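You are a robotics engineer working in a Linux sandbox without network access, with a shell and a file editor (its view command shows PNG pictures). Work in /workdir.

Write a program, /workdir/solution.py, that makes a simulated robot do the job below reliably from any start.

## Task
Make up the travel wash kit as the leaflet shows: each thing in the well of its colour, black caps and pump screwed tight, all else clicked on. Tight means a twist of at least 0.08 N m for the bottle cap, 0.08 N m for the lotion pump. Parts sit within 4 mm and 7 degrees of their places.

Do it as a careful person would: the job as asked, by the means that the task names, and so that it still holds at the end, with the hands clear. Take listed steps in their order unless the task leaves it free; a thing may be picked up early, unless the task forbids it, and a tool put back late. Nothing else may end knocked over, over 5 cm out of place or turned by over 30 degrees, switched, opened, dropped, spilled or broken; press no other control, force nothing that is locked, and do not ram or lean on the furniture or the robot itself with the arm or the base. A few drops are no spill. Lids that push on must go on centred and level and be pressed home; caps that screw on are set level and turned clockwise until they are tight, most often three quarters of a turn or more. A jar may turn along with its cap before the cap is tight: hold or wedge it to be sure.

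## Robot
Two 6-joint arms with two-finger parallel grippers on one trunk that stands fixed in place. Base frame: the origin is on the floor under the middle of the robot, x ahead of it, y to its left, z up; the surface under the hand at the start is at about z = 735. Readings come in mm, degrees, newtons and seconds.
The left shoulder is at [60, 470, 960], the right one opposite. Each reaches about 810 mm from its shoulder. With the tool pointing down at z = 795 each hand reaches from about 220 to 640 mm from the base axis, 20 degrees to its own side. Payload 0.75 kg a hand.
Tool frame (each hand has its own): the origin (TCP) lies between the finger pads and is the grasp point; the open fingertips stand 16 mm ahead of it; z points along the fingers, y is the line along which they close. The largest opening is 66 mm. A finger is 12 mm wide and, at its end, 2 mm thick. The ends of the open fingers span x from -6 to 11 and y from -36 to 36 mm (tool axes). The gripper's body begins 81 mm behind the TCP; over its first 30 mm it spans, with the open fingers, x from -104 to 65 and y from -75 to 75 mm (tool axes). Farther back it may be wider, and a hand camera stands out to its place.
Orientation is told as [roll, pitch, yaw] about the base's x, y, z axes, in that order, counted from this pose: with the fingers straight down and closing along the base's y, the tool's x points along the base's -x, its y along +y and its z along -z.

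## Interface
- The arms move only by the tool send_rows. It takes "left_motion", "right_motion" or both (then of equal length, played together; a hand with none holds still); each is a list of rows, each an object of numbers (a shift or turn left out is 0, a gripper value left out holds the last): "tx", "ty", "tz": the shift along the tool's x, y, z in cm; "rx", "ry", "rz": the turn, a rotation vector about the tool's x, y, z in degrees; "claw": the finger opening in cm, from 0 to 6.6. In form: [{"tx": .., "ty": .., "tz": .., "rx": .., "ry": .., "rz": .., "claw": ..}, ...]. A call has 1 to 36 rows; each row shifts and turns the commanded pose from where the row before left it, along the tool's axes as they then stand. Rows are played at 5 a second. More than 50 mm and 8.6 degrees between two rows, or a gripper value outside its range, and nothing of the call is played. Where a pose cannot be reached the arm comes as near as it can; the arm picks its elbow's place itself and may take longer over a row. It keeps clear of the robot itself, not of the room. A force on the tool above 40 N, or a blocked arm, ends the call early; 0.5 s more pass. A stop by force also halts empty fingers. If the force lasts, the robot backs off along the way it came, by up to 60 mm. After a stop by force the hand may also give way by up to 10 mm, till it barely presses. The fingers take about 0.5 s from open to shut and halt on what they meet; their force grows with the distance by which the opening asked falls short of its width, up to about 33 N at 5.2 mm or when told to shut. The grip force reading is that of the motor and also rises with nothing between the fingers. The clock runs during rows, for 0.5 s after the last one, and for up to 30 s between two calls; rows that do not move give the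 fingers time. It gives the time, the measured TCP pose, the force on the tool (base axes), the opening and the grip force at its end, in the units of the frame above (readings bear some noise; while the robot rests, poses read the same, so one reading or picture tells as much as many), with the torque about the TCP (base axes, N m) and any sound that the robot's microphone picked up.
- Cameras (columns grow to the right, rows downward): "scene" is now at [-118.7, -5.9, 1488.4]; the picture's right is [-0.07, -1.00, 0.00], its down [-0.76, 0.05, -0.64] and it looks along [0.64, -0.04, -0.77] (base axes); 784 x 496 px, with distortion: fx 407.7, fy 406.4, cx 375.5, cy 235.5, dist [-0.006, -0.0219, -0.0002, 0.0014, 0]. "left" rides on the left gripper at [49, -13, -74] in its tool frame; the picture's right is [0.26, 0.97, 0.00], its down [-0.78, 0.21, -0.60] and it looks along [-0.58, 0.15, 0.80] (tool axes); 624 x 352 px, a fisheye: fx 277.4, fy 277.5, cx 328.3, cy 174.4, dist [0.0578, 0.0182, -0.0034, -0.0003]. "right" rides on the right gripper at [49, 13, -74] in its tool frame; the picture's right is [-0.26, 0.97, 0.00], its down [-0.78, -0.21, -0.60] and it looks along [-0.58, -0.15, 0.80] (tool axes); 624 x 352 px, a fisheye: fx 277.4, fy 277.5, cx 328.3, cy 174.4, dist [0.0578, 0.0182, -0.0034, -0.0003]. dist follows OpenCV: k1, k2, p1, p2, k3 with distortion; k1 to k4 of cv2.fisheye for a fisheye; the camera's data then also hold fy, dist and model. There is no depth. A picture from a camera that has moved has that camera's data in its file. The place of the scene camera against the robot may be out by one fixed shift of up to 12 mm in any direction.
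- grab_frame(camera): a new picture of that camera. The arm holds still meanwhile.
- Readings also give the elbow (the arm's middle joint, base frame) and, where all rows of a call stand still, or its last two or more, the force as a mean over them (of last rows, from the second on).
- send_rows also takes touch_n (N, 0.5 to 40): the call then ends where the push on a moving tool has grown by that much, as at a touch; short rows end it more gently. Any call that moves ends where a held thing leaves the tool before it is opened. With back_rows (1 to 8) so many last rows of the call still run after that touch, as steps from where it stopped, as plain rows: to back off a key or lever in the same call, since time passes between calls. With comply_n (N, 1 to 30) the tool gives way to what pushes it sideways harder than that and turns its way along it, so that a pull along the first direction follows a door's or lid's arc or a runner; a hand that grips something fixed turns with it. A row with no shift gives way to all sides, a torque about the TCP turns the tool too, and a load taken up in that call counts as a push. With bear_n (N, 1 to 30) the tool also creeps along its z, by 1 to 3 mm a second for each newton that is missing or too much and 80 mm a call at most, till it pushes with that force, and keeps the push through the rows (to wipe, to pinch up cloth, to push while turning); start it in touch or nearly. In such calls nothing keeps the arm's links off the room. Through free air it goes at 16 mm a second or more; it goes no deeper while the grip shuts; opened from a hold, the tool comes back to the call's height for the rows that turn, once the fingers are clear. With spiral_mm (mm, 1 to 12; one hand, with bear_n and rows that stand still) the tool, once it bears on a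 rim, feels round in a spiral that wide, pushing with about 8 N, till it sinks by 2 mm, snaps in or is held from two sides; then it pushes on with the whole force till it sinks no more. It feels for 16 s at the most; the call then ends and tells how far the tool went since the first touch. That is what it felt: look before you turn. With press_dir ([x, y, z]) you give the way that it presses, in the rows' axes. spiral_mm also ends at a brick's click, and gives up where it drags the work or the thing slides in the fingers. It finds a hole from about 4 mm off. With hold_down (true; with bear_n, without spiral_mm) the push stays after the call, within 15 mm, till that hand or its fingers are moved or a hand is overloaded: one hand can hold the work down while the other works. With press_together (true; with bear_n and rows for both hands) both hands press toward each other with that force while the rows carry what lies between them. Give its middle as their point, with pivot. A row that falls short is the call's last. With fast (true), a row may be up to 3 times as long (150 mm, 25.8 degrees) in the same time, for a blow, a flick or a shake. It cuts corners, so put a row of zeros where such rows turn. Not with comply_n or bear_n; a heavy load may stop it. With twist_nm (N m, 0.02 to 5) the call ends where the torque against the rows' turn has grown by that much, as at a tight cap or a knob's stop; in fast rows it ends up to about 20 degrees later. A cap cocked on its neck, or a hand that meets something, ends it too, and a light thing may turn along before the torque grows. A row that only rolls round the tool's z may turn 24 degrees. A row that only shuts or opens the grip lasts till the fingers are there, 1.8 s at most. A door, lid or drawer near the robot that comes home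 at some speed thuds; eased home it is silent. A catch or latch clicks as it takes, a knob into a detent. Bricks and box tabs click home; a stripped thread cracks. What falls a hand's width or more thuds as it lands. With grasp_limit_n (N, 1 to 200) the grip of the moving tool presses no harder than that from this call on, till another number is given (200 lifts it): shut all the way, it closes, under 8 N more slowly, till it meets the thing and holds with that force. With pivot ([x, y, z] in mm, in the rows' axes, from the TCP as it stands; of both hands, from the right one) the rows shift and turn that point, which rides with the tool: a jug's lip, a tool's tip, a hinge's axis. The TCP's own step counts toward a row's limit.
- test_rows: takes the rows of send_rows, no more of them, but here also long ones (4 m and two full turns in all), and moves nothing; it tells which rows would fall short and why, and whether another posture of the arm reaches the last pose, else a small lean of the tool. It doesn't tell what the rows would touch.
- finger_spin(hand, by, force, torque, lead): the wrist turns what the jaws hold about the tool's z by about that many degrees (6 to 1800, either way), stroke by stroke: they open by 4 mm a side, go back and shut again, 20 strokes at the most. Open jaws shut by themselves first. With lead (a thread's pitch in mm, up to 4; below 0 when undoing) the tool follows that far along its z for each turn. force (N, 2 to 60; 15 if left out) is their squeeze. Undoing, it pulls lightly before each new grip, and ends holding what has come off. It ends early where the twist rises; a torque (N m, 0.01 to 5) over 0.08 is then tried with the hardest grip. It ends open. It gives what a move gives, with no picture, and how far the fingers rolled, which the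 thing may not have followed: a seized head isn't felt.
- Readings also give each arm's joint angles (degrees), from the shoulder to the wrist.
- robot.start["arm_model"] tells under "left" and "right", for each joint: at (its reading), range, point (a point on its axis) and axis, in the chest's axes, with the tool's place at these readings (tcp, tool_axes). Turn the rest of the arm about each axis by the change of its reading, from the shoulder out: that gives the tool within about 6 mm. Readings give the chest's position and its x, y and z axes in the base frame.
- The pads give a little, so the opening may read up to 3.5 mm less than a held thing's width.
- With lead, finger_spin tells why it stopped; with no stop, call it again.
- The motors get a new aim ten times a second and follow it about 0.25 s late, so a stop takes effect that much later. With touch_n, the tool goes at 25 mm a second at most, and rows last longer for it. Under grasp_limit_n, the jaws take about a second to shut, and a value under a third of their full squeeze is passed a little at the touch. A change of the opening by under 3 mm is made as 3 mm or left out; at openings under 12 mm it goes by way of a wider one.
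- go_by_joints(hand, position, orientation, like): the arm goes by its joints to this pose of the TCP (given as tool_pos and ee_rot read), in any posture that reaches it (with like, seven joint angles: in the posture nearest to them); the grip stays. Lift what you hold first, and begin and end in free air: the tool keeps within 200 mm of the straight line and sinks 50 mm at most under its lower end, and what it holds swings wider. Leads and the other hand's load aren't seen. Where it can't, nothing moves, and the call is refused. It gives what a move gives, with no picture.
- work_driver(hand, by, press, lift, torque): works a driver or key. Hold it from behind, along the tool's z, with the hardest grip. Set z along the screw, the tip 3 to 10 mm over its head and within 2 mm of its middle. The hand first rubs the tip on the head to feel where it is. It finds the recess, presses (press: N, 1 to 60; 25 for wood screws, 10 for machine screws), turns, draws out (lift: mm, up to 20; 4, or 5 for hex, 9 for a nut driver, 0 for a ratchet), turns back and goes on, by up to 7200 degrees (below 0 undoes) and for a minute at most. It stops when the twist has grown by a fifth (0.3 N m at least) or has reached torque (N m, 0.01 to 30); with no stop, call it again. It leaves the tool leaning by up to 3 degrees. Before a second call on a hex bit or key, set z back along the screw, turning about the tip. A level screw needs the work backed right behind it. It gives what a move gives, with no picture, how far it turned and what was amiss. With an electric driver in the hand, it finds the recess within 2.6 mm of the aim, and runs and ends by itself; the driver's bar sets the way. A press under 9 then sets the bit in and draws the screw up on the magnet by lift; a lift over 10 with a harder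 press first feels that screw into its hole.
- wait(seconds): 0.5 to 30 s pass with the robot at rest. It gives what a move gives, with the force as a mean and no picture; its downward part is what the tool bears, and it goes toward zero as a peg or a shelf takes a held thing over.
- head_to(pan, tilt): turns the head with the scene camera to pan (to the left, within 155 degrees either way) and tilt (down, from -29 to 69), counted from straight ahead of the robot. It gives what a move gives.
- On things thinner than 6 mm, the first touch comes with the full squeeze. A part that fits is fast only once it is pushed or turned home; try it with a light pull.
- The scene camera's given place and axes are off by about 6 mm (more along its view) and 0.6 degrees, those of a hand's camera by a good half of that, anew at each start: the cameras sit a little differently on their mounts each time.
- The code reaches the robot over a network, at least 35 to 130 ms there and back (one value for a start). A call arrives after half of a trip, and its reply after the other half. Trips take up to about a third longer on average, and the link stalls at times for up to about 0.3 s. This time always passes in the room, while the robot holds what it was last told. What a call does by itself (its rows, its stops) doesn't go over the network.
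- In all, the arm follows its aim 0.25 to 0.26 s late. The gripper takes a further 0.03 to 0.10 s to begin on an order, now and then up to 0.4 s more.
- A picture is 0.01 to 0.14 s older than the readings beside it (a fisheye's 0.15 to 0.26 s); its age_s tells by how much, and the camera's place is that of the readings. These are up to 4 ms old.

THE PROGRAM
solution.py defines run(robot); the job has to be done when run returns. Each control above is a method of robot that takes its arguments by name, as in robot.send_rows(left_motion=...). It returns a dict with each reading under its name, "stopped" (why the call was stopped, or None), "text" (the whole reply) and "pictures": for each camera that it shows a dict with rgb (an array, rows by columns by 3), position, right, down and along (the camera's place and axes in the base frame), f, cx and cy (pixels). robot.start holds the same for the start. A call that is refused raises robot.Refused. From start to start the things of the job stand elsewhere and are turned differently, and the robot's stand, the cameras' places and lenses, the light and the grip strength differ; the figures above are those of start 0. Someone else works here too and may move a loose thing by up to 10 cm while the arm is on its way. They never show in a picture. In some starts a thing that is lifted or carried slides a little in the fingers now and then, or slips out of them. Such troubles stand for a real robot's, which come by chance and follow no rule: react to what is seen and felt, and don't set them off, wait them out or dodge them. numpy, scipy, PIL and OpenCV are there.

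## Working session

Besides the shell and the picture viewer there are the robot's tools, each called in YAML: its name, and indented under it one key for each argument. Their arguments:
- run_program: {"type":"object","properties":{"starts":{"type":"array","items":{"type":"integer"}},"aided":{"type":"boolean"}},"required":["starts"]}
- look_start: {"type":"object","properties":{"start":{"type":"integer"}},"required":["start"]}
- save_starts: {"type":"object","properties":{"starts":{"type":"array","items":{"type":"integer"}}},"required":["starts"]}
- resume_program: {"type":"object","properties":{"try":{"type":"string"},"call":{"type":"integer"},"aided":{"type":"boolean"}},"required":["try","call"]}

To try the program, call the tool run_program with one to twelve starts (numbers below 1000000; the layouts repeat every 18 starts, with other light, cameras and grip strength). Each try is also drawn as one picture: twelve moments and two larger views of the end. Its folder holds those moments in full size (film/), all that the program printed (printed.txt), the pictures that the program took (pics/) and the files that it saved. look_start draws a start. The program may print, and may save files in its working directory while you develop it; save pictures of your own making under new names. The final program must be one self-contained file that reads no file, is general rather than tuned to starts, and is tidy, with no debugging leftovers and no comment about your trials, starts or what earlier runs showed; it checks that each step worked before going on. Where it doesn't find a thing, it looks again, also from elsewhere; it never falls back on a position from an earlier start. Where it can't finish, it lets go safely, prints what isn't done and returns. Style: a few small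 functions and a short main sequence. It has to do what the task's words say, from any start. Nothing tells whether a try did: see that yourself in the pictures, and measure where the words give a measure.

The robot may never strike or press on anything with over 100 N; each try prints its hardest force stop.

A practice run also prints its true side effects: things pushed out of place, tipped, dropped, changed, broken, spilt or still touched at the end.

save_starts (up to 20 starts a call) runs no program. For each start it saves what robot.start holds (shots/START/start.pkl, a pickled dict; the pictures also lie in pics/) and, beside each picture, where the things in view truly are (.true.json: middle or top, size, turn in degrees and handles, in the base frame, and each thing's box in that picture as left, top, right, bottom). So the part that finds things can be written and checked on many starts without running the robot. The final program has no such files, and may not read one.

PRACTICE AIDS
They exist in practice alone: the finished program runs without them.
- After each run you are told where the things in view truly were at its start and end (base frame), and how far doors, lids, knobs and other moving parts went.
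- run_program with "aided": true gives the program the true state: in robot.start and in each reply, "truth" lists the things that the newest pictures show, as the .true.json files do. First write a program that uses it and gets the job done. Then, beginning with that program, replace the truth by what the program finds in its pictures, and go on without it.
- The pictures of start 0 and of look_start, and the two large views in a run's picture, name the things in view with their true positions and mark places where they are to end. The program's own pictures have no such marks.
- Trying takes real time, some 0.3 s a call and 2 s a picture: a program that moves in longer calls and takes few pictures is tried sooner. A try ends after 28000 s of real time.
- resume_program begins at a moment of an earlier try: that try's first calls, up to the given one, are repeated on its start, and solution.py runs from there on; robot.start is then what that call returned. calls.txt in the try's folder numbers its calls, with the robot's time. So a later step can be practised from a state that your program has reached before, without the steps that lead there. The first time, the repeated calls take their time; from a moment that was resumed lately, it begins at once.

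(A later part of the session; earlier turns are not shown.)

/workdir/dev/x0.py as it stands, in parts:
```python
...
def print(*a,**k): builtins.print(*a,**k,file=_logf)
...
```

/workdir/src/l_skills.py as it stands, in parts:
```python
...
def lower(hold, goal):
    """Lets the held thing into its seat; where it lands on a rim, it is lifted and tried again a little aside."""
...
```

```bash
cd /workdir && cat src/m_main.py src/f_things.py
```

```text
# ---------------------------------------------------------------- the job

ATTEMPTS = 6


def find_attitude(bench, thing):
    """Looks from two sides at a thing that has strayed, to see how it rests."""
    spot = thing.middle * [1, 1, 0]
    views = [bench.look_at(thing.middle, 170, [turn(Z, yaw) @ (X - 1.3 * Z)], looks=ALL_LOOKS) for yaw in (-45, 45)]
    poses = [thing.T] + [shifted(spun(T, spin), spot) for angle in thing.tilts for T in resting_poses(thing, angle)[::2]
                         for spin in (range(0, 360, 90) if thing.shape is HEAD else (0, 30, 60) if thing.square and not angle else (0,))]
    rough = (fit_loose(thing, views, T, (12, 8, 5), colour=thing.colour, blockers=bench.blockers(thing))[0] for T in poses)
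    fitted = best_fit(fit_loose(thing, views, prior, (4, 3, 2), blockers=bench.blockers(thing), start=T) for prior, T in zip(poses, rough))
    report(views[-1], thing, thing.T, fitted); print("   ATTITUDE", round(tilt(fitted[0])), round(worth(fitted), 2)); tr(bench, thing.name, z=0)  #DBG
    if worth(fitted) < FOUND:
        thing.T, bench.ours = None, bench.ours & (np.linalg.norm(TABLE - spot, axis=2) > 8)
        raise Trouble("it is not where it seemed to be")
    thing.T, thing.strayed = labels_along_y(thing, fitted[0], views) if thing.square else fitted[0], False


def find_open_end(bench, thing):
    """Looks along a lying cap or cover, from its other end too if need be, and puts its frame at the open end."""
    ends, ways = [], (1, -1)
    while len(ends) < 2 and all(0.1 < hollow < 0.42 or thing.shape is not TUBE for hollow, _ in ends):
        view = bench.look_at(thing.middle, 180, [way * thing.T[:3, 2] - 0.8 * Z for way in ways], looks=ALL_LOOKS)
        locate(bench, thing, [view], thing.T, 12)
        thing.T, ways = min(thing.T, thing.end_for_end, key=lambda T: gap(T, view.T)), (-1,)
        ends.append((hollowness(thing.T, thing.shape.radius, view), thing.T))
        print("   hollow", ends[-1][0], "sight", unit(thing.middle - view.eye) @ thing.T[:3, :3])  #DBG
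    hollow, thing.T = max(ends, key=lambda end: end[0])
    thing.T = thing.T if hollow > 0.1 else thing.end_for_end


def find_labels(bench, bottle):
    """Looks at a bottle from close by to see how it is turned and which faces bear its labels."""
    view = bench.look_at(bottle.middle, 190, [bottle.T[:3, :3] @ turn(Z, yaw) @ [1, 0.3, -1.1] for yaw in range(0, 360, 90)])
    bottle.T = outline_match(bottle, bottle.T, [view], bench.blockers(bottle))[0]
    locate(bench, bottle, [view], bottle.T, 6)
    bottle.T = labels_along_y(bottle, bottle.T, [view])


def put_in(bench, thing):
    """Carries the thing from the table to its seat, with a stop on the way where one grip can't do it."""
    if thing.T is None:
        raise Trouble("it is nowhere to be seen")
    if thing.strayed:
        find_attitude(bench, thing)
    if thing.is_plain and thing.lies:
        find_open_end(bench, thing)
    if thing.square and not thing.lies:
        find_labels(bench, thing)
    for _ in range(3):
        grip, goal, final = plan_carry(bench, thing)
        hold = take(bench, thing, grip)
        if final:
            break
        set_down(hold, goal)
    else:
        raise Trouble("no grip reaches both it and its place")
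    lower(hold, goal)
    hold.let_go()
    thing.fast = thing.fixing == "well" or thing.fixing == "click" and hold.arm.heard_snap
    thing.placed, thing.T = True, shifted(bench.own_seat(thing), thing.rests * (thing.fixing == "screw") * Z)


def inspect(bench, thing):
    """Makes sure that the thing sits in its seat; one that does not is driven home once more, and then put in anew."""
    views = []
    for aside in (-0.5, 0.5, 0):
        bench.add_view(views, thing.middle, [bench.caddy.T[:3, :3] @ [aside, 1, -0.8]])
        if thing.base:
            bench.see_stack(thing.base, views)
        seat = bench.own_seat(thing)
        starts = [shifted(seat, z * Z) for z in np.arange(0, min(thing.meets, 26) + 3, 3)]
        seen = bench.see(thing, views, seat, (0.5, 0.5, 4, 1.5, 1.5, thing.square), starts=starts)
        print("   INSPECT", thing.name, bool(seen), (thing.T - seat)[:3, 3], round(tilt(thing.T), 1)); tr(bench, thing.name)  #DBG
        if seen and gap(thing.T, seat) < (2.5 if thing.fast else 1) and tilt(thing.T) < 6:
            return
    thing.misfits += 1
    thing.placed, thing.fast, thing.T = bool(seen and thing.misfits % 2), False, thing.T if seen else None
    raise Trouble("it is not home")


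def recover(bench):
    """Puts back what a hand holds and takes the hands away."""
    hold = bench.hold
    if hold:
        hold.arm.ease()
        for _ in range(3):
            with contextlib.suppress(Trouble):
                hold.arm.move(shifted(hold.arm.tool, 20 * Z), 8, rest=0)
        try:
            if not hold.is_lost:
                set_down(hold, hold.taken_from)
        except Trouble as trouble:
            print("   recover:", trouble)  #DBG
            with contextlib.suppress(Trouble):
                tool = hold.arm.tool
                hold.arm.sink(lambda height: shifted(tool, height * Z), -Z, TOUCH, -200)
    if bench.hold:
        hold.thing.T = None
        hold.thing.tilts = (90,) if hold.thing.shape is HEAD else hold.thing.tilts
    bench.hold = bench.helper = None
    for arm in bench.arms:
        if not is_parked(arm):
            with contextlib.suppress(Trouble):
                withdraw(arm, arm.width + 12)


def assemble(bench, thing):
    """Gets one thing home; returns whether that worked."""
    for attempt in range(ATTEMPTS):
        try:
            if not thing.placed:
                bench.survey(closely=attempt > 1)
                put_in(bench, thing)
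            if not thing.fast:
                (screw if thing.fixing == "screw" else push_home)(bench, thing)
            inspect(bench, thing)
            return True
        except Trouble as trouble:
            print(f"{thing.name}: {trouble}")
            recover(bench)
    return False


def run(robot):
    bench = Bench(robot)
    to_do = list(bench.things)
    try:
        bench.set_up()
        while to_do and assemble(bench, to_do[0]):
            to_do.pop(0)
        bench.clear_way()
    except (Trouble, robot.Refused) as trouble:
        print(trouble)
        recover(bench)
    print("Not done: " + ", ".join(thing.name for thing in to_do) if to_do else "The kit is made up.")
# ---------------------------------------------------------------- the things of the kit
# A thing's frame lies at the bottom of its axis as it stands in the finished kit.

@dataclass(eq=False)
class Thing:
    name: str
    shape: Solid
    colour: str = ""
    holds: tuple = ()       # where fingers can hold it, best first: its width there, the lowest height for their tips
    base: "Thing" = None    # what it goes on; None for a well
    level: float = 0.0      # its height on that when it is home
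    fixing: str = "well"    # well, click or screw
    meets: float = 0.0      # how far above its seat the close fit begins
    rests: float = 0.0      # how far above its seat it comes to rest before it is pressed or turned
    play: float = 1.0       # how far off it may be and still go in
    pushed: tuple = None    # the opening and the height of the fingertips that push it home, if not shut and on its top
    tilts: tuple = (0, 90)  # the angles from upright at which it can rest on the table, the usual one first
    square: bool = False
    squeeze: float = 200.0  # the hardest grip that it bears
    sure_at: float = 0.85   # how well a picture has to match it
    T: np.ndarray = None
    strayed: bool = False   # whether it has moved by itself since it was last seen from close by
    placed: bool = False    # whether it is on its seat
    fast: bool = False      # whether it has gone in all the way
    misfits: int = 0        # how often it was found to sit wrong

    @property
    def middle(self):
        return apply(self.T, self.shape.middle)

    @property
    def lies(self):
        return tilt(self.T) > 45

    @property
    def is_plain(self):
        """Whether its outline does not tell its ends apart, though only one is open."""
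        return len(self.shape.rings) == 2

    @property
    def end_for_end(self):
        return self.T @ pose(self.shape.high * Z, turn(X, 180))

    @property
    def alike(self):
        """The turns about its axis that make no difference."""
        return (0,) if self.shape is HEAD else (0, 180) if self.square else range(0, 360, 9)

    @property
    def lowest(self):
        """The thing at the bottom of its stack."""
        return self.base.lowest if self.base else self

    def rests_on(self, other):
        return self.base is not None and (self.base is other or self.base.rests_on(other))

    def outline(self, eye):
        """Its edges as seen from eye, but for bristles that are near enough to show one by one."""
        edges = self.shape.outline(eye)
        return edges[edges[:, 0, 2] < 28] if self.shape is HEAD and np.linalg.norm(eye) < 135 else edges

    def distance(self, points):
        return self.shape.distance(apply(inverse(self.T), points))


NOZZLE = Solid((0, 6), (1.3, 6.9), (7.5, 6.9), (7.5, 9.7), (12.8, 9.7), (12.8, 4.2), (17, 2.2), bore=(1, 12))
PUMP = Solid((-42.7, 1), (-41.7, 2.1), (0, 2.1), (0, 14.5), (1, 15.5), (16.3, 15.5), (16.3, 12.4), (20.5, 12.4),
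             (20.5, 7), (36.5, 7))
TUBE = cylinder(11.3, 66.5)
POT = jar(19, 1.5, 25.3, 16.3, 31, 13.4)
NECK, PLATE, BRISTLES = (2.6, 2.6, 2.6, 0.7), (4.3, 1, 1.8, 1.7), (3.3, 1, 5, -1.5)
HEAD = Solid((-12, 3.2), (-11, 3.8), (0, 3.8), (0, 6), (0.6, 6.5), (6.2, 6.5), (14.8, 3.5), (14.8, *NECK), (35, *NECK),
             (35, *PLATE), (36.3, *PLATE), (36.3, *BRISTLES), (52.7, *BRISTLES), (52.7, *PLATE), (54, *PLATE))
LEAFLET = Solid((0, 213, 0.5, 98, 96), (259, 213, 0.5, 4, 151))
STAND, HEAD_IN_STAND = box(55, 23, 0, 53), pose([29, 0, 53])


def kit():
    """The things in the order of the leaflet's steps."""
    def in_well(name, shape, colour, depth, *holds, **more):
        return Thing(name, shape, colour, holds, level=-depth, meets=depth, square=WELLS[colour][1] > 0, **more)

    shampoo, conditioner, lotion = (
        in_well(f"{name} bottle", bottle(neck), colour, 26, (34, 44), (2 * neck, 67), pushed=(15, 78))
        for name, colour, neck in (("shampoo", "green", 10), ("conditioner", "orange", 10), ("lotion", "purple", 12)))
    pots = [in_well(f"{name} cream pot", POT, colour, 13, (38, 16), (32.6, 26), pushed=(28, 31), squeeze=9, tilts=(0, 90, 180))
            for name, colour in (("day", "yellow"), ("night", "blue"))]
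    handle = in_well("toothbrush handle", jar(9.9, 0.6, 65.6, 8, 71, 4.1), "teal", 26, (20, 45), (20, 52))
    balm = in_well("lip balm", Solid((0, 8.3), (1.7, 10), (60, 10), (61.6, 8.5)), "pink", 26, (20, 45), (20, 52))
    nozzles = [Thing("bottle nozzle", NOZZLE, "white", [(19.4, 8.5)], b, 70.5, "click", 7.5, 7, pushed=(10.5, 12.8), tilts=(0, 66, 90, 150))
               for b in (shampoo, conditioner)]
    pump = Thing("lotion pump", PUMP, "pale", [(31, 3), (14, 23)], lotion, 66, "screw", 12, 7, tilts=(90, 113, 71))
    caps = [Thing("bottle cap", cylinder(13.9, 24.8), "black", [(28, 10), (28, 15)], b, 66, "screw", 16.5, 7) for b in (shampoo, conditioner)]
    cover = Thing("pump cover", cylinder(15.4, 23.9), "purple", [(31, 10), (31, 15)], pump, 16.3, "click", 4.3, 4.3)
    lids = [Thing("pot lid", cylinder(19.5, 11), "white", [(39, 3)], pot, 25, "click", 6, 1.7) for pot in pots]
    head = Thing("toothbrush head", HEAD, "pale", [(13, 1.5)], handle, 71, "click", 12, 5, pushed=(0, 15), sure_at=0.75)
    tube = Thing("brush cover", TUBE, "teal", [(22, 30), (22, 50), (22, 12)], head, -5.7, "click", 61, 7, play=2.4, tilts=(90, 0))
    return [shampoo, conditioner, lotion, *nozzles, pump, *caps, cover, *pots, handle, balm, *lids, head, tube]


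def neighbours_things():
    tube, disc = Solid((0, 18), (80, 18), bore=(13, 5)), cylinder(18, 8)
    return [Thing("neighbour's", shape, colour, sure_at=0.55) for shape, colour in 3 * [(tube, "beige")] + 3 * [(disc, "grey")]]
```

```bash
cd /workdir && cat src/f_tsearch.py; cat dev/x0.py dev/x14.py dev/x11.py dev/build.py; ls runs/029_start68 | grep -v '^o' 
```

```text
# ---------------------------------------------------------------- finding things on the table

CELL = 4.0
CROSS = np.array([0 * X, X, Y, -X, -Y])
TABLE = plane_grid((300, 540), CELL) + [500, 50, 0]


def resting_poses(thing, angle):
    """The ways in which the thing may rest at this angle from upright, with its middle over the origin."""
    shape = thing.shape
    height = -((shape.hull() - shape.middle) @ turn(Y, angle)[2]).min()
    if shape is HEAD and not angle:
        height = HEAD_IN_STAND[2, 3] + shape.middle[2]
    return [pose((TABLE_Z + height) * Z, turn(Z, yaw) @ turn(Y, angle)) @ pose(-shape.middle)
            for yaw in range(0, 360 if angle % 180 else 1, 15)]


def table_slice(view, z, known):
    """The pixels of the table's cells at the height z, and whether they are in sight past the known things."""
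    uv = view.pixels(TABLE + z * Z)
    seen = sample(view.clear, uv)
    for thing in known:
        points = apply(thing.T, thing.shape.hull())
        shadow = view.eye + (points - view.eye) * (view.eye[2] - z) / np.maximum(view.eye[2] - points[:, 2:], 30)
        cv2.fillConvexPoly(seen, cv2.convexHull(((shadow - TABLE[0, 0])[:, :2] / CELL + 0.5).astype(np.int32)), 0)
    return uv, seen


def match_maps(thing, poses, views, known):
    """For each pose and cell: how much of the thing's colour lies inside its shape and how little round it."""
    T, near = poses[0], plane_grid((52, 52), CELL)
    levels = [apply(T, thing.shape.middle)[2]] if tilt(T) > 45 else T[2, 3] + thing.shape.high * np.array([0.15, 0.5, 0.8])
    total, weight = np.zeros((2, len(poses), *TABLE.shape[:2]), np.float32)
    for view, z in itertools.product(views, levels):
        uv, seen = table_slice(view, z, known)
        colour = sample(view.likeness[thing.colour], uv) * seen
        sharp = np.minimum(1.5 * view.focal[0] / np.linalg.norm(TABLE + z * Z - view.eye, axis=2), 1)
        for k, T in enumerate(poses):
            distance = thing.shape.distance(apply(inverse(T), near + z * Z))
            inside, ring = (w / w.sum() for w in (np.clip(0.5 - distance / CELL, 0, 1), 1.0 * (abs(distance - 7) < 4)))
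            (a, a_seen), (b, b_seen) = ([cv2.filter2D(m, -1, w) for m in (colour, seen)] for w in (inside, ring))
            total[k] += sharp * a_seen * cv2.dilate(a - a_seen * b / (b_seen + 0.01), np.ones((3, 3)))
            weight[k] += sharp * a_seen ** 2
    return total / (weight + 0.15 * len(levels))


def candidates(thing, poses, views, known, region, n=5):
    """The n poses in a region of the table that match best, some way apart, and how well they do."""
    maps = match_maps(thing, poses, views, known)
    best = cv2.GaussianBlur(maps.max(0), (0, 0), 0.8) * region
    while n and best.max() > 0.1:
        cell = np.unravel_index(best.argmax(), best.shape)
        T, match = shifted(poses[maps[:, cell[0], cell[1]].argmax()], TABLE[cell]), best[cell]
        best[np.linalg.norm(TABLE - TABLE[cell], axis=2) < 25] = 0
        if clearances(T[None], thing.shape.hull()[None], known)[0] > -8:
            n -= 1
            yield T, match


def fit_thing(thing, views, prior, spread, reaches, frame, colour=None, blockers=(), start=None):
    """Like fit, with the spread along and about the axes of frame."""
    inner = inverse(frame) @ prior

    def outline(eye):
        return placed(inner, thing.outline(apply(inverse(inner), eye)))

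    T, share, count = fit(views, outline, frame, spread, reaches, colour, blockers, None if start is None else start @ inverse(inner))
    return T @ inner, share, count


def fit_loose(thing, views, prior, reaches, **options):
    """Fits a thing that may have slid or turned, but stays as level as it is."""
    lean, yaw = 1.5 if thing.shape is HEAD else 0.7, 10 if thing.square or tilt(prior) > 45 else 3 * (thing.shape is HEAD)
    return fit_thing(thing, views, prior, (8, 8, 1.5, lean, lean, yaw), reaches, pose(apply(prior, thing.shape.middle)), **options)


def nearest_views(views, points, n):
    return sorted(views, key=lambda v: np.linalg.norm(v.eye - points.mean(0)) / v.focal[0] / (v.sees(points).mean() ** 3 + 1e-3))[:n]


def outline_match(thing, T, views, known):
    """The pose near T that fits the edges in the best of the views, and how well it does."""
    views = nearest_views(views, apply(T, thing.shape.hull()), 3)
    if thing.shape is HEAD and tilt(T) < 45:
        return best_fit(fit(views, stand_outline, spun(T, yaw), (4, 4, 1, 0, 0, 4), (5, 3, 2), blockers=known) for yaw in range(-126, -53, 8))
    return best_fit(fit_loose(thing, [view], spun(T, yaw), (8, 5, 3, 2), colour=thing.colour, blockers=known)
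                    for view in views for yaw in range(0, 90 if thing.square and tilt(T) < 45 else 1, 23))


def stand_outline(eye):
    """The edges of the brush head and its stand, in the head's frame."""
    head = HEAD.outline(eye)
    return np.vstack([head[head[:, 0, 2] > 0], placed(inverse(HEAD_IN_STAND), STAND.outline(apply(HEAD_IN_STAND, eye)))])


def labels_along_y(thing, T, views):
    """T turned so that a bottle's labels are on its y faces."""
    def plainness(T):
        total = 0.0
        for view, side in itertools.product(views, (1, -1)):
            face = apply(T, [(x, side * 17, z) for x in (-5, 0, 5) for z in (39, 45, 51)])
            facing = max(unit(view.eye - face[4]) @ T[:3, 1] * side, 0)
            total += facing ** 2 * view.sees(face) @ (sample(view.likeness[thing.colour], view.pixels(face)) - 0.4)
        return total

    return min((T, spun(T, 90)), key=plainness)


def search(thing, views, known, region):
    """Where the views show the thing in a region of the table, apart from the known things; None if nowhere."""
    found = [(match + share * count / (count + 10), T, match, share, count)
             for angle in thing.tilts[:None if thing.strayed else 1]
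             for rough, match in candidates(thing, resting_poses(thing, angle), views, known, region)
             for T, share, count in [outline_match(thing, rough, views, known)]]
    search.found = sorted(found, key=lambda f: -f[0])  #DBG
    score, T = max(found, key=lambda f: f[0], default=(0, None))[:2]
    return None if score < thing.sure_at else labels_along_y(thing, T, views) if thing.square else T


def search_leaflets(view, caddy):
    """The leaflet behind the caddy and the neighbour's one to the left of it."""
    board = np.pad(np.full((60, 84), 1 / 60 / 84, np.float32), 3, constant_values=-1 / 900)
    paper = view.likeness["grey"] * np.minimum(view.rgb.mean(2) / np.mean(view.grey), 1)
    sheet, feet = plane_grid((162.5, 1100), 5.0).swapaxes(0, 1) + 150 * X, caddy[0, 3] + np.arange(40, 170, 4)
    match = np.array([cv2.matchTemplate(sample(paper, view.pixels(apply(pose([x, 0, TABLE_Z], turn(Y, -60)), sheet))), board, cv2.TM_CCORR)[0]
                      for x in feet])
    y = 5.0 * np.arange(match.shape[1]) - 877.5
    places = [np.unravel_index((match - ~where).argmax(), match.shape) for where in (abs(y - caddy[1, 3]) < 200, y > caddy[1, 3] + 450)]
    return [Thing("leaflet", LEAFLET, T=pose([feet[i], y[k], TABLE_Z], turn(Z, -90))) for i, k in places]


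def has_gone(thing, view, others):
    """Whether the picture shows bare table where a part of the thing should be."""
    for share in (0.15, 0.5, 0.8):
        points = apply(thing.T, 3 * CROSS + share * thing.shape.high * Z)
        if unblocked(view, points, others).all() and sample(view.likeness["bare"], view.pixels(points)).min() > 0.6:
            return True
    return False


def hollowness(end, radius, view):
    """How much darker than its rim the round end at this pose is within."""
    spokes = circle_edges(0 * X, radius)[:, :1] * np.linspace(0.27, 0.89, 15)[:, None]
    light = sample(view.rgb, view.pixels(apply(end, spokes))).mean(2)
    return 1 - np.percentile(light[:, :10].min(1) / (light[:, 11:].max(1) + 1), 25)
import pickle, time
np.set_printoptions(precision=2, suppress=True, linewidth=220)
LOG=[]
import builtins
_logf=open('log.txt','a',buffering=1)
def print(*a,**k): builtins.print(*a,**k,file=_logf)
def show(arm,tag,target=None):
    r=arm.reply; s=arm.side; T=arm.tool
    aimq=backward(s,arm.aim,arm.read)
    txt=[l for l in r['text'].split('\n') if any(w in l.lower() for w in ('sound','click','heard','felt','went','stop','thud','crack'))]
    print(tag,'t',r['time'],'p',T[:3,3],*(('err',T[:3,3]-target[:3,3],to_rotvec(T[:3,:3]@target[:3,:3].T)) if target is not None else ()),'F',np.array(r.get(s+'_mean force',r[s+'_contact_force'])),'M',np.array(r[s+'_moment']),'w',arm.width,r[s+'_grip_force'],r['stopped'] or '')
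    LOG.append((tag,dict(side=s,read=arm.read.copy(),q=arm.q,aim=arm.aim.copy(),aimq=aimq,target=target,way=arm.way.copy(),r={k:v for k,v in r.items() if k not in('truth','pictures')})))
def dump(): pickle.dump(SENT,open('sent.pkl','wb')); pickle.dump(LOG,open('log.pkl','wb')); pickle.dump((VIEWS,DRAWN),open('views.pkl','wb'))
NPIC=[0]
def draw(view,thing,T):
    E=placed(T,thing.outline(apply(inverse(T),view.eye))); im=cv2.resize(np.clip((view.rgb[...,::-1]/255)**.75*255,0,255).astype(np.uint8),None,fx=2,fy=2,interpolation=cv2.INTER_CUBIC)
    uv=view.pixels(E[:,0])*2+.5
    for u in uv: cv2.circle(im,(int(u[0]*16),int(u[1]*16)),10,(255,0,0),-1,cv2.LINE_AA,4)
    c=np.clip(uv.mean(0),[250,220],[998,484]).astype(int) if len(uv) else np.array([624,352])
    im=im[c[1]-220:c[1]+220,c[0]-250:c[0]+250][::-1,::-1].copy(); cv2.putText(im,f'{NPIC[0]} {thing.name}',(4,16),0,.55,(0,255,255),1)
    cv2.imwrite(f'o{NPIC[0]:03d}.jpg',im); DRAWN.append((len(VIEWS)-1,thing.name,T)); print('        ^o',NPIC[0]); NPIC[0]+=1
DRAWN=[]
class Counted:
    def __init__(s,robot,n=0): s.robot=robot; s.start=robot.start; s.Refused=robot.Refused; s.n=n; s.truth=None
    def __getattr__(s,k):
        f=getattr(s.robot,k)
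        def g(**kw):
            s.n+=1; r=f(**kw); s.truth=r.get('truth',s.truth)
            if k!='grab_frame':
                for l in r['text'].split('\n'):
                    if not any(l.startswith(w) for w in ('left_','right_','time','chest','head pan','Truly','truly')) and l.strip() and 'joints allow' not in l and 'stops so far' not in l.lower(): print('      TEXT',s.n,l[:260])
            return r
        return g
def report(view,thing,prior,fitted):
    T,share,count=fitted
    print("      see",thing.name,(T-prior)[:3,3],to_rotvec(T[:3,:3]@prior[:3,:3].T),round(share,2),count); draw(view,thing,T)
VIEWS=[]
_look=Arm.look
def look(self):
    v=_look(self); w=copy.copy(v); w.rgb=cv2.imencode('.jpg',np.clip(v.rgb+.5,0,255).astype(np.uint8),[1,97,cv2.IMWRITE_JPEG_SAMPLING_FACTOR,cv2.IMWRITE_JPEG_SAMPLING_FACTOR_444])[1]; w.clear=cv2.imencode('.png',v.clear.astype(np.uint8))[1]; w.n=NPIC[0]; w.__dict__.pop('likeness',0); w.side=self.side; VIEWS.append(w.__dict__); return v
Arm.look=look
def snap(a,tag=''):
    v=a.look(); im=cv2.resize(np.clip((v.rgb[...,::-1]/255)**.75*255,0,255).astype(np.uint8),None,fx=2,fy=2,interpolation=cv2.INTER_CUBIC)
    c=np.clip(v.pixels(apply(a.tool,FINGERTIP))*2,[250,220],[998,484]).astype(int)
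    im=im[c[1]-220:c[1]+220,c[0]-250:c[0]+250][::-1,::-1].copy(); cv2.putText(im,f'{NPIC[0]} {tag}',(4,16),0,.55,(0,255,255),1)
    cv2.imwrite(f'o{NPIC[0]:03d}.jpg',im); print('      #o',NPIC[0],tag); NPIC[0]+=1; return v

SENT=[]
_send=Arm.send
def send(self,rows,**o):
    r=_send(self,rows,**o); SENT.append((self.side,'send',self.read.copy(),backward(self.side,self.aim,self.read),self.way.copy(),self.push.copy(),self.width,len(rows))); return r
Arm.send=send
_anchor=Arm.anchor
def anchor(self):
    _anchor(self); SENT.append((self.side,'anchor',self.read.copy(),backward(self.side,self.aim,self.read),self.way.copy(),self.push.copy(),self.width,0))
Arm.anchor=anchor
def tr(b,*names,z=750):
    print('   TRUTH',*[f"{t['name'][:12]} {t['centre']} y{t['yaw']} t{t['tilt']};" for t in b.robot.truth if any(n in t['name'] for n in names) and t['centre'][2]>z]) if getattr(b.robot,'truth',None) else 0

_run=run; _assemble=assemble; _set_up=Bench.set_up; STATE=[]; BENCH=[]
def state(b,tag):
    STATE.append(dict(tag=tag,nviews=len(VIEWS),things=[(t.name,t.T,t.placed) for t in [b.caddy,b.stand]+b.fixtures+b.strangers+b.things],errors=[a.errors for a in b.arms],grey=[a.grey for a in b.arms],
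        scene={k:(cv2.imencode('.png',v.astype(np.uint8))[1] if k in('rgb','clear') else v) for k,v in b.scene.__dict__.items() if k!='likeness'},truth=b.robot.truth))
def now(b): return max(a.reply['time'] for a in b.arms)
def assemble(b,th):
    print('=====',th.name,'t',now(b),'call',b.robot.n,'real',round(time.time()-T0)); state(b,th.name); ok=_assemble(b,th); return ok
def set_up(b):
    BENCH.append(b); _set_up(b); state(b,'set up')
Bench.set_up=set_up
T0=time.time()
def guarded(f,robot):
    import traceback
    try: f(Counted(robot))
    except Exception: print(traceback.format_exc()); builtins.print('EXCEPTION')
    finally:
        if BENCH: print('END t',now(BENCH[0]),'real',round(time.time()-T0))
        dump(); pickle.dump(dict(states=STATE,start=robot.start),open('state.pkl','wb'))
def run(robot): guarded(_run,robot)
# whole job without screwing; some things are let fall on their first carry
ATTEMPTS=4; RETRY_SHIFTS=RETRY_SHIFTS[:4]
def screw(b,t): t.fast=True; t.level+=t.rests
_travel=Hold.travel; FALL=[]
def falling(self,q):
    if self.thing in FALL:
        FALL.remove(self.thing); arm=self.arm; plain=arm.send
        def send(rows,**o):
            rows=rows[:9]; rows[min(3,len(rows)-1)]['claw']=min(self.grip.opening,66)/10; print('   DROPPED'); return plain(rows,**o) or 'dropped'
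        arm.send=send
        try: _travel(self,q)
        finally: del arm.send; arm.send([{'claw':0.0},{},{}])
    _travel(self,q)
Hold.travel=falling
def whole(robot):
    import traceback
    b=Bench(robot); b.set_up(); errors=0
    k=int(abs(robot.start['left_tool_pos'][0])*10)%2
    FALL.extend(b.things[i] for i in ([1,3,6,8,9,11,14,16],[2,4,5,7,10,12,13,15])[k])
    for t in b.things:
        if t.base and not t.base.placed: continue
        try: assemble(b,t)
        except robot.Refused as e: print('REFUSED',e); recover(b)
        except Exception:
            print(traceback.format_exc()); errors+=1
            if errors>2: raise
            recover(b)
    b.clear_way(); state(b,'end')
def run(robot): guarded(whole,robot)
ATTEMPTS=3; RETRY_SHIFTS=RETRY_SHIFTS[:6]
def whole(robot):
    import traceback
    b=Bench(robot); b.set_up(); errors=0
    for t in b.things:
        if t.base and not t.base.placed: continue
        try: assemble(b,t)
        except robot.Refused as e: print('REFUSED',e); recover(b)
        except Exception:
            print(traceback.format_exc()); errors+=1
            if errors>1: raise
            recover(b)
    b.clear_way(); state(b,'end')
def run(robot): guarded(whole,robot)
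import glob,sys
parts=[open(f).read().rstrip('\n') for f in sorted(glob.glob('/workdir/src/*.py'))]+[open('/workdir/dev/'+f+'.py').read() for f in sys.argv[1:] if f!='final']
s='\n\n\n'.join(parts)+'\n'
if 'final' in sys.argv: s=''.join(l for l in s.splitlines(True) if '#DBG' not in l)
compile(s,'solution.py','exec'); open('/workdir/solution.py','w').write(s); print(len(s.splitlines()),'lines')
calls.txt
film.png
log.pkl
log.txt
printed.txt
sent.pkl
solution.py
state.pkl
views.pkl
```

```bash
cd /workdir && grep -n -B3 -A1 "out of reach" runs/029_start68/log.txt | cut -c1-260 | head -70; grep -c "out of reach" runs/028_*/log.txt runs/029_*/log.txt
```

```text
253-   travel left share 0/0.3 spare 1.0 needed 15.0 rows 21
254-   DROPPED
255-lotion bottle: no free way for the hand
256:      TEXT 271 left hand out of reach, approached as far as the arm can: row 5 (row 5: the arm is stretched; short by 23.0 mm and 3.0 degrees)
257:      TEXT 272 left hand out of reach, approached as far as the arm can: row 3 (row 3: the arm is stretched; short by 37.0 mm and 5.0 degrees)
258-   travel left share 0/0 spare 1.0 needed 25.0 rows 21
--
295-   down 0.5 t 603.5 p [275.35  46.   794.18] err [ 1.   -1.01  0.18] [-0.53  0.04 -0.21] F [-2.7  5.1  9.8] M [ 0.47  0.05 -0.09] w 33.3 32.5 
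296-  plan lotion bottle 0.5 right 6 w 34 49 100 90 [ 485.34 -118.46  740.99] True
297-   travel left share 50/0.15 spare 1.0 needed 9.2 rows 34
298:      TEXT 314 left hand out of reach, approached as far as the arm can: row 15 (row 15: the arm can't take that pose from this posture; short by 35.0 mm and 6.0 degrees)
299-   travel right share 0/0 spare 1.0 needed 25.0 rows 25
--
418-   travel right share 0/0.15 spare 1.0 needed 25.0 rows 9
419-   DROPPED
420-bottle nozzle: no free way for the hand
421:      TEXT 429 right hand out of reach, approached as far as the arm can: row 6 (row 6: joint 5 at its end (1 is at the shoulder); short by 9.0 mm and 0.0 degrees)
422-   travel right share 0/0 spare 1.0 needed 25.0 rows 18
423:      TEXT 430 right hand out of reach, approached as far as the arm can: row 1 (row 1: joint 5 at its end (1 is at the shoulder); short by 31.0 mm and 1.0 degrees)
424-      caddy [0.02 0.01 0.01] [-0.   -0.   -0.01] 0.96 354
--
458-   DROPPED
459-      TEXT 465 heard: thud
460-lotion pump: no free way for the hand
461:      TEXT 468 right hand out of reach, approached as far as the arm can: row 6 (row 6: joint 6 at its end (1 is at the shoulder); short by 3.0 mm and 1.0 degrees)
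462:      TEXT 469 right hand out of reach, approached as far as the arm can: row 1 (row 1: joint 6 at its end (1 is at the shoulder); short by 10.0 mm and 8.0 degrees)
463-   travel right share 0/0 spare 1.0 needed 25.0 rows 52
--
580-   travel left share 0/0.3 spare 1.0 needed 25.0 rows 29
581-   DROPPED
582-bottle cap: no free way for the hand
583:      TEXT 646 left hand out of reach, approached as far as the arm can: row 7 (row 7: joint 6 at its end (1 is at the shoulder); short by 21.0 mm and 7.0 degrees)
584:      TEXT 647 left hand out of reach, approached as far as the arm can: row 1 (row 1: joint 6 at its end (1 is at the shoulder); short by 21.0 mm and 7.0 degrees)
585-   travel left share 0/0 spare 1.0 needed 25.0 rows 49
--
719-   travel left share 0/0.3 spare 1.0 needed 23.9 rows 18
720-   DROPPED
721-night cream pot: no free way for the hand
722:      TEXT 783 left hand out of reach, approached as far as the arm can: row 1 (row 1: the arm is stretched; short by 18.0 mm and 1.0 degrees)
723:      TEXT 784 left hand out of reach, approached as far as the arm can: row 1 (row 1: the arm is stretched; short by 18.0 mm and 1.0 degrees)
724-   travel left share 0/0 spare 1.0 needed 25.0 rows 21
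--
959-   travel left share 0/0 spare 1.0 needed 25.0 rows 19
960-   DROPPED
961-pot lid: no free way for the hand
962:      TEXT 1015 left hand out of reach, approached as far as the arm can: row 2 (row 2: the arm would meet the robot's body; short by 19.0 mm and 6.0 degrees)
963:      TEXT 1016 left hand out of reach, approached as far as the arm can: row 1 (row 1: the arm would meet the robot's body; short by 18.0 mm and 5.0 degrees)
964:      TEXT 1017 left hand out of reach, approached as far as the arm can: row 1 (row 1: the arm would meet the robot's body; short by 16.0 mm and 0.0 degrees)
965:      TEXT 1018 left hand out of reach, approached as far as the arm can: row 1 (row 1: the arm would meet the robot's body; short by 24.0 mm and 1.0 degrees)
966-   travel left share 0/0 spare 1.0 needed 1.7 rows 26
runs/028_start60/log.txt:0
runs/028_start61/log.txt:0
runs/028_start62/log.txt:0
runs/028_start63/log.txt:0
runs/028_start64/log.txt:0
runs/028_start65/log.txt:0
runs/028_start66/log.txt:0
runs/028_start67/log.txt:0
runs/029_start68/log.txt:15
runs/029_start69/log.txt:15
runs/029_start70/log.txt:11
runs/029_start71/log.txt:5
runs/029_start72/log.txt:10
runs/029_start73/log.txt:33
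```

```bash
cd /workdir && python3 - <<'E'
import re
for s in range(68,74):
    L=open(f'runs/029_start{s}/log.txt').read().split('\n')
    last=-99
    for i,l in enumerate(L):
        if 'DROPPED' in l: last=i
        if ('out of reach' in l or 'no way' in l or 'refus' in l.lower()) and i-last>10:
            print(s,i,L[i-1][:100],'\n      ',l[:250])
E
sed -n 262,305p runs/029_start68/log.txt | cut -c1-200
```

```text
68 297    travel left share 50/0.15 spare 1.0 needed 9.2 rows 34 
             TEXT 314 left hand out of reach, approached as far as the arm can: row 15 (row 15: the arm can't take that pose from this posture; short by 35.0 mm and 6.0 degrees)
69 548    down 1.8 t 954.2 p [593.57 -18.68 839.01] err [ 1.06 -1.42  0.46] [-0.32 -0.72  0.2 ] F [-1.3  0. 
             TEXT 532 left hand out of reach, approached as far as the arm can: row 4 (row 4: the arm can't take that pose from this posture; short by 7.0 mm and 1.0 degrees)
70 285    travel left share 50/0.15 spare 1.0 needed 25.0 rows 46 
             TEXT 300 left hand out of reach, approached as far as the arm can: row 2 (row 2: the arm can't take that pose from this posture; short by 20.0 mm and 5.0 degrees)
73 1629    travel right share 0/0.3 spare 1.0 needed 14.3 rows 42 
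             TEXT 1633 right hand out of reach, approached as far as the arm can: row 28 (row 28: the arm can't take that pose from this posture; short by 10.0 mm and 5.0 degrees)
73 1630       TEXT 1633 right hand out of reach, approached as far as the arm can: row 28 (row 28: the arm c 
             TEXT 1634 right hand out of reach, approached as far as the arm can: row 1 (row 1: the arm can't take that pose from this posture; short by 11.0 mm and 4.0 degrees)
73 1631       TEXT 1634 right hand out of reach, approached as far as the arm can: row 1 (row 1: the arm can 
       it found no way there; nothing moved
73 1647         ^o 307 
       it found no way there; nothing moved
73 1657       #o 311 blocked 
             TEXT 1646 right hand out of reach, approached as far as the arm can: row 5 (row 5: joint 2 at its end (1 is at the shoulder); short by 2.0 mm and 6.0 degrees)
73 1666         ^o 314 
       toothbrush head: out of reach
73 1667 toothbrush head: out of reach 
             TEXT 1648 right hand out of reach, approached as far as the arm can: row 1 (row 1: joint 2 at its end (1 is at the shoulder); short by 2.0 mm and 7.0 degrees)
73 1702    travel right share 0/0.3 spare 1.0 needed 12.9 rows 42 
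             TEXT 1683 right hand out of reach, approached as far as the arm can: row 27 (row 27: the arm can't take that pose from this posture; short by 8.0 mm and 4.0 degrees)
73 1703       TEXT 1683 right hand out of reach, approached as far as the arm can: row 27 (row 27: the arm c 
             TEXT 1684 right hand out of reach, approached as far as the arm can: row 1 (row 1: the arm can't take that pose from this posture; short by 10.0 mm and 4.0 degrees)
73 1704       TEXT 1684 right hand out of reach, approached as far as the arm can: row 1 (row 1: the arm can 
       it found no way there; nothing moved
73 1712         ^o 324 
             TEXT 1687 right hand out of reach, approached as far as the arm can: row 1 (row 1: the arm can't take that pose from this posture; short by 4.0 mm and 7.0 degrees)
73 1714       #o 325 blocked 
             TEXT 1689 right hand out of reach, approached as far as the arm can: row 4 (row 4: the arm can't take that pose from this posture; short by 2.0 mm and 3.0 degrees)
73 1720         ^o 327 
             TEXT 1691 right hand out of reach, approached as far as the arm can: row 1 (row 1: the arm can't take that pose from this posture; short by 5.0 mm and 7.0 degrees)
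73 1721       TEXT 1691 right hand out of reach, approached as far as the arm can: row 1 (row 1: the arm can 
       it found no way there; nothing moved
73 1729         ^o 330 
             TEXT 1694 right hand out of reach, approached as far as the arm can: row 1 (row 1: the arm can't take that pose from this posture; short by 5.0 mm and 7.0 degrees)
73 1731       #o 331 blocked 
             TEXT 1696 right hand out of reach, approached as far as the arm can: row 4 (row 4: the arm can't take that pose from this posture; short by 2.0 mm and 3.0 degrees)
73 1739         ^o 334 
             TEXT 1698 right hand out of reach, approached as far as the arm can: row 1 (row 1: the arm can't take that pose from this posture; short by 6.0 mm and 8.0 degrees)
73 1740       TEXT 1698 right hand out of reach, approached as far as the arm can: row 1 (row 1: the arm can 
       it found no way there; nothing moved
73 1748         ^o 337 
             TEXT 1701 right hand out of reach, approached as far as the arm can: row 1 (row 1: the arm can't take that pose from this posture; short by 5.0 mm and 7.0 degrees)
73 1750       #o 338 blocked 
             TEXT 1703 right hand out of reach, approached as far as the arm can: row 4 (row 4: the arm can't take that pose from this posture; short by 2.0 mm and 3.0 degrees)
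73 1756         ^o 340 
             TEXT 1705 right hand out of reach, approached as far as the arm can: row 1 (row 1: the arm can't take that pose from this posture; short by 6.0 mm and 8.0 degrees)
73 1757       TEXT 1705 right hand out of reach, approached as far as the arm can: row 1 (row 1: the arm can 
       it found no way there; nothing moved
73 1765         ^o 343 
             TEXT 1708 right hand out of reach, approached as far as the arm can: row 1 (row 1: the arm can't take that pose from this posture; short by 6.0 mm and 8.0 degrees)
73 1767       #o 344 blocked 
             TEXT 1710 right hand out of reach, approached as far as the arm can: row 4 (row 4: the arm can't take that pose from this posture; short by 2.0 mm and 3.0 degrees)
73 1775         ^o 347 
             TEXT 1712 right hand out of reach, approached as far as the arm can: row 1 (row 1: the arm can't take that pose from this posture; short by 9.0 mm and 8.0 degrees)
73 1776       TEXT 1712 right hand out of reach, approached as far as the arm can: row 1 (row 1: the arm can 
       it found no way there; nothing moved
73 1778 toothbrush head: it does not go into its seat 
             TEXT 1714 right hand out of reach, approached as far as the arm can: row 1 (row 1: the arm can't take that pose from this posture; short by 7.0 mm and 8.0 degrees)
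73 1915    travel right share 0/0.15 spare 1.0 needed 25.0 rows 37 
             TEXT 1824 right hand out of reach, approached as far as the arm can: row 29 (row 29: the arm can't take that pose from this posture; short by 4.0 mm and 2.0 degrees)
   travel left share 0/0 spare 1.0 needed 25.0 rows 22
   travel left share 0/0 spare 1.0 needed 25.0 rows 29
      see lotion bottle [-0.68 -1.65 -0.11] [ 0.25  0.37 -1.  ] 0.91 395
        ^o 27
   ATTITUDE 90 0.88
   TRUTH lotion bottl [621.0, 318.0, 752.0] y89.0 t90;
  plan lotion bottle 9.9 left 60 w 34 49 137 -80 [276.  38. 735.] False
   travel left share 0/0 spare 1.0 needed 25.0 rows 52
      see lotion bottle [ 0.1  -0.21 -0.13] [-0.03 -0.03  0.13] 0.96 68
        ^o 28
      glide miss [-0.55  0.31 -0.72] drift [-0.38  0.22 -0.5 ] [ 1.  1. -1.  1. -1. -1.]
      see lotion bottle [ 0.17  0.08 -0.11] [ 0.35 -0.68  0.3 ] 0.96 180
        ^o 29
      glide miss [-0.2   0.44  0.3 ] drift [-0.53  0.52 -0.29] [ 1.  1. -1.  1. -1. -1.]
      glide miss [0.73 0.3  0.55] drift [-0.01  0.73  0.09] [ 1.  1. -1.  1. -1. -1.]
      see lotion bottle [ 0.08 -0.05  0.11] [ 0.55 -0.67  0.08] 0.93 113
        ^o 30
      glide miss [-0.05 -0.77 -0.65] drift [-0.05  0.19 -0.36] [ 1.  1. -1.  1. -1. -1.]
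      glide miss [-0.33  0.04  0.06] drift [-0.28  0.22 -0.32] [ 1.  1. -1.  1. -1.  1.]
   gripped t 572.8 p [604.04 322.   758.83] err [ 0.65  0.04 -0.13] [-0.05  0.6  -0.21] F [-8.92  2.65  4.67] M [0.21 0.19 0.04] w 33.3 32.7 
      see lotion bottle [ 0.34 -0.03  0.55] [-0.14 -1.46  0.16] 0.92 88
        ^o 31
   travel left share 50/0.5 spare 1.0 needed 15.9 rows 53
      see lotion bottle [ 0.04 -0.1  -0.11] [ 0.24 -0.09  0.07] 0.82 80
        ^o 32
      see lotion bottle [  1.96 -12.62  -9.09] [-8.47 -1.95  0.09] 0.83 132
        ^o 33
      glide miss [-2.14 -0.27 -0.94] drift [-1.5  -0.19 -0.66] [-1.  1. -1. -1. -1.  1.]
      glide miss [-0.93  0.08  0.6 ] drift [-2.15 -0.13 -0.24] [-1.  1. -1. -1. -1.  1.]
      glide miss [ 0.09 -0.47  0.32] drift [-2.09 -0.46 -0.01] [-1.  1. -1. -1. -1.  1.]
   down 0.0 t 600.2 p [274.65  46.76 797.74] err [ 0.3  -0.25  3.74] [ 0.37  0.22 -0.3 ] F [-3.5  4.6  6.9] M [ 0.35  0.04 -0.02] w 33.3 33.1 
   down 0.0 t 601.2 p [274.97  47.17 794.86] err [0.62 0.17 0.85] [ 0.46  0.23 -0.19] F [-4.2  5.1  5.9] M [0.36 0.03 0.03] w 33.3 32.7 
   down 0.0 t 602.3 p [275.37  46.29 794.18] err [ 1.01 -0.72  0.17] [-0.22  0.04 -0.12] F [-1.9  4.5  8.5] M [0.35 0.06 0.02] w 33.3 32.7 
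   down 0.5 t 603.5 p [275.35  46.   794.18] err [ 1.   -1.01  0.18] [-0.53  0.04 -0.21] F [-2.7  5.1  9.8] M [ 0.47  0.05 -0.09] w 33.3 32.5 
  plan lotion bottle 0.5 right 6 w 34 49 100 90 [ 485.34 -118.46  740.99] True
   travel left share 50/0.15 spare 1.0 needed 9.2 rows 34
      TEXT 314 left hand out of reach, approached as far as the arm can: row 15 (row 15: the arm can't take that pose from this posture; short by 35.0 mm and 6.0 degrees)
   travel right share 0/0 spare 1.0 needed 25.0 rows 25
      see lotion bottle [ 0.33  0.81 -1.02] [ 0.19 -0.17 -0.2 ] 0.88 186
        ^o 34
      glide miss [ 0.53 -0.42 -0.16] drift [ 0.37 -0.29 -0.12] [ 1.  1.  1.  1. -1. -1.]
      see lotion bottle [ 0.28  0.6  -0.13] [ 0.48 -0.37 -0.37] 0.9 201
        ^o 35
      glide miss [-0.18 -0.35 -0.69] drift [ 0.24 -0.54 -0.6 ] [ 1.  1.  1.  1. -1. -1.]
```

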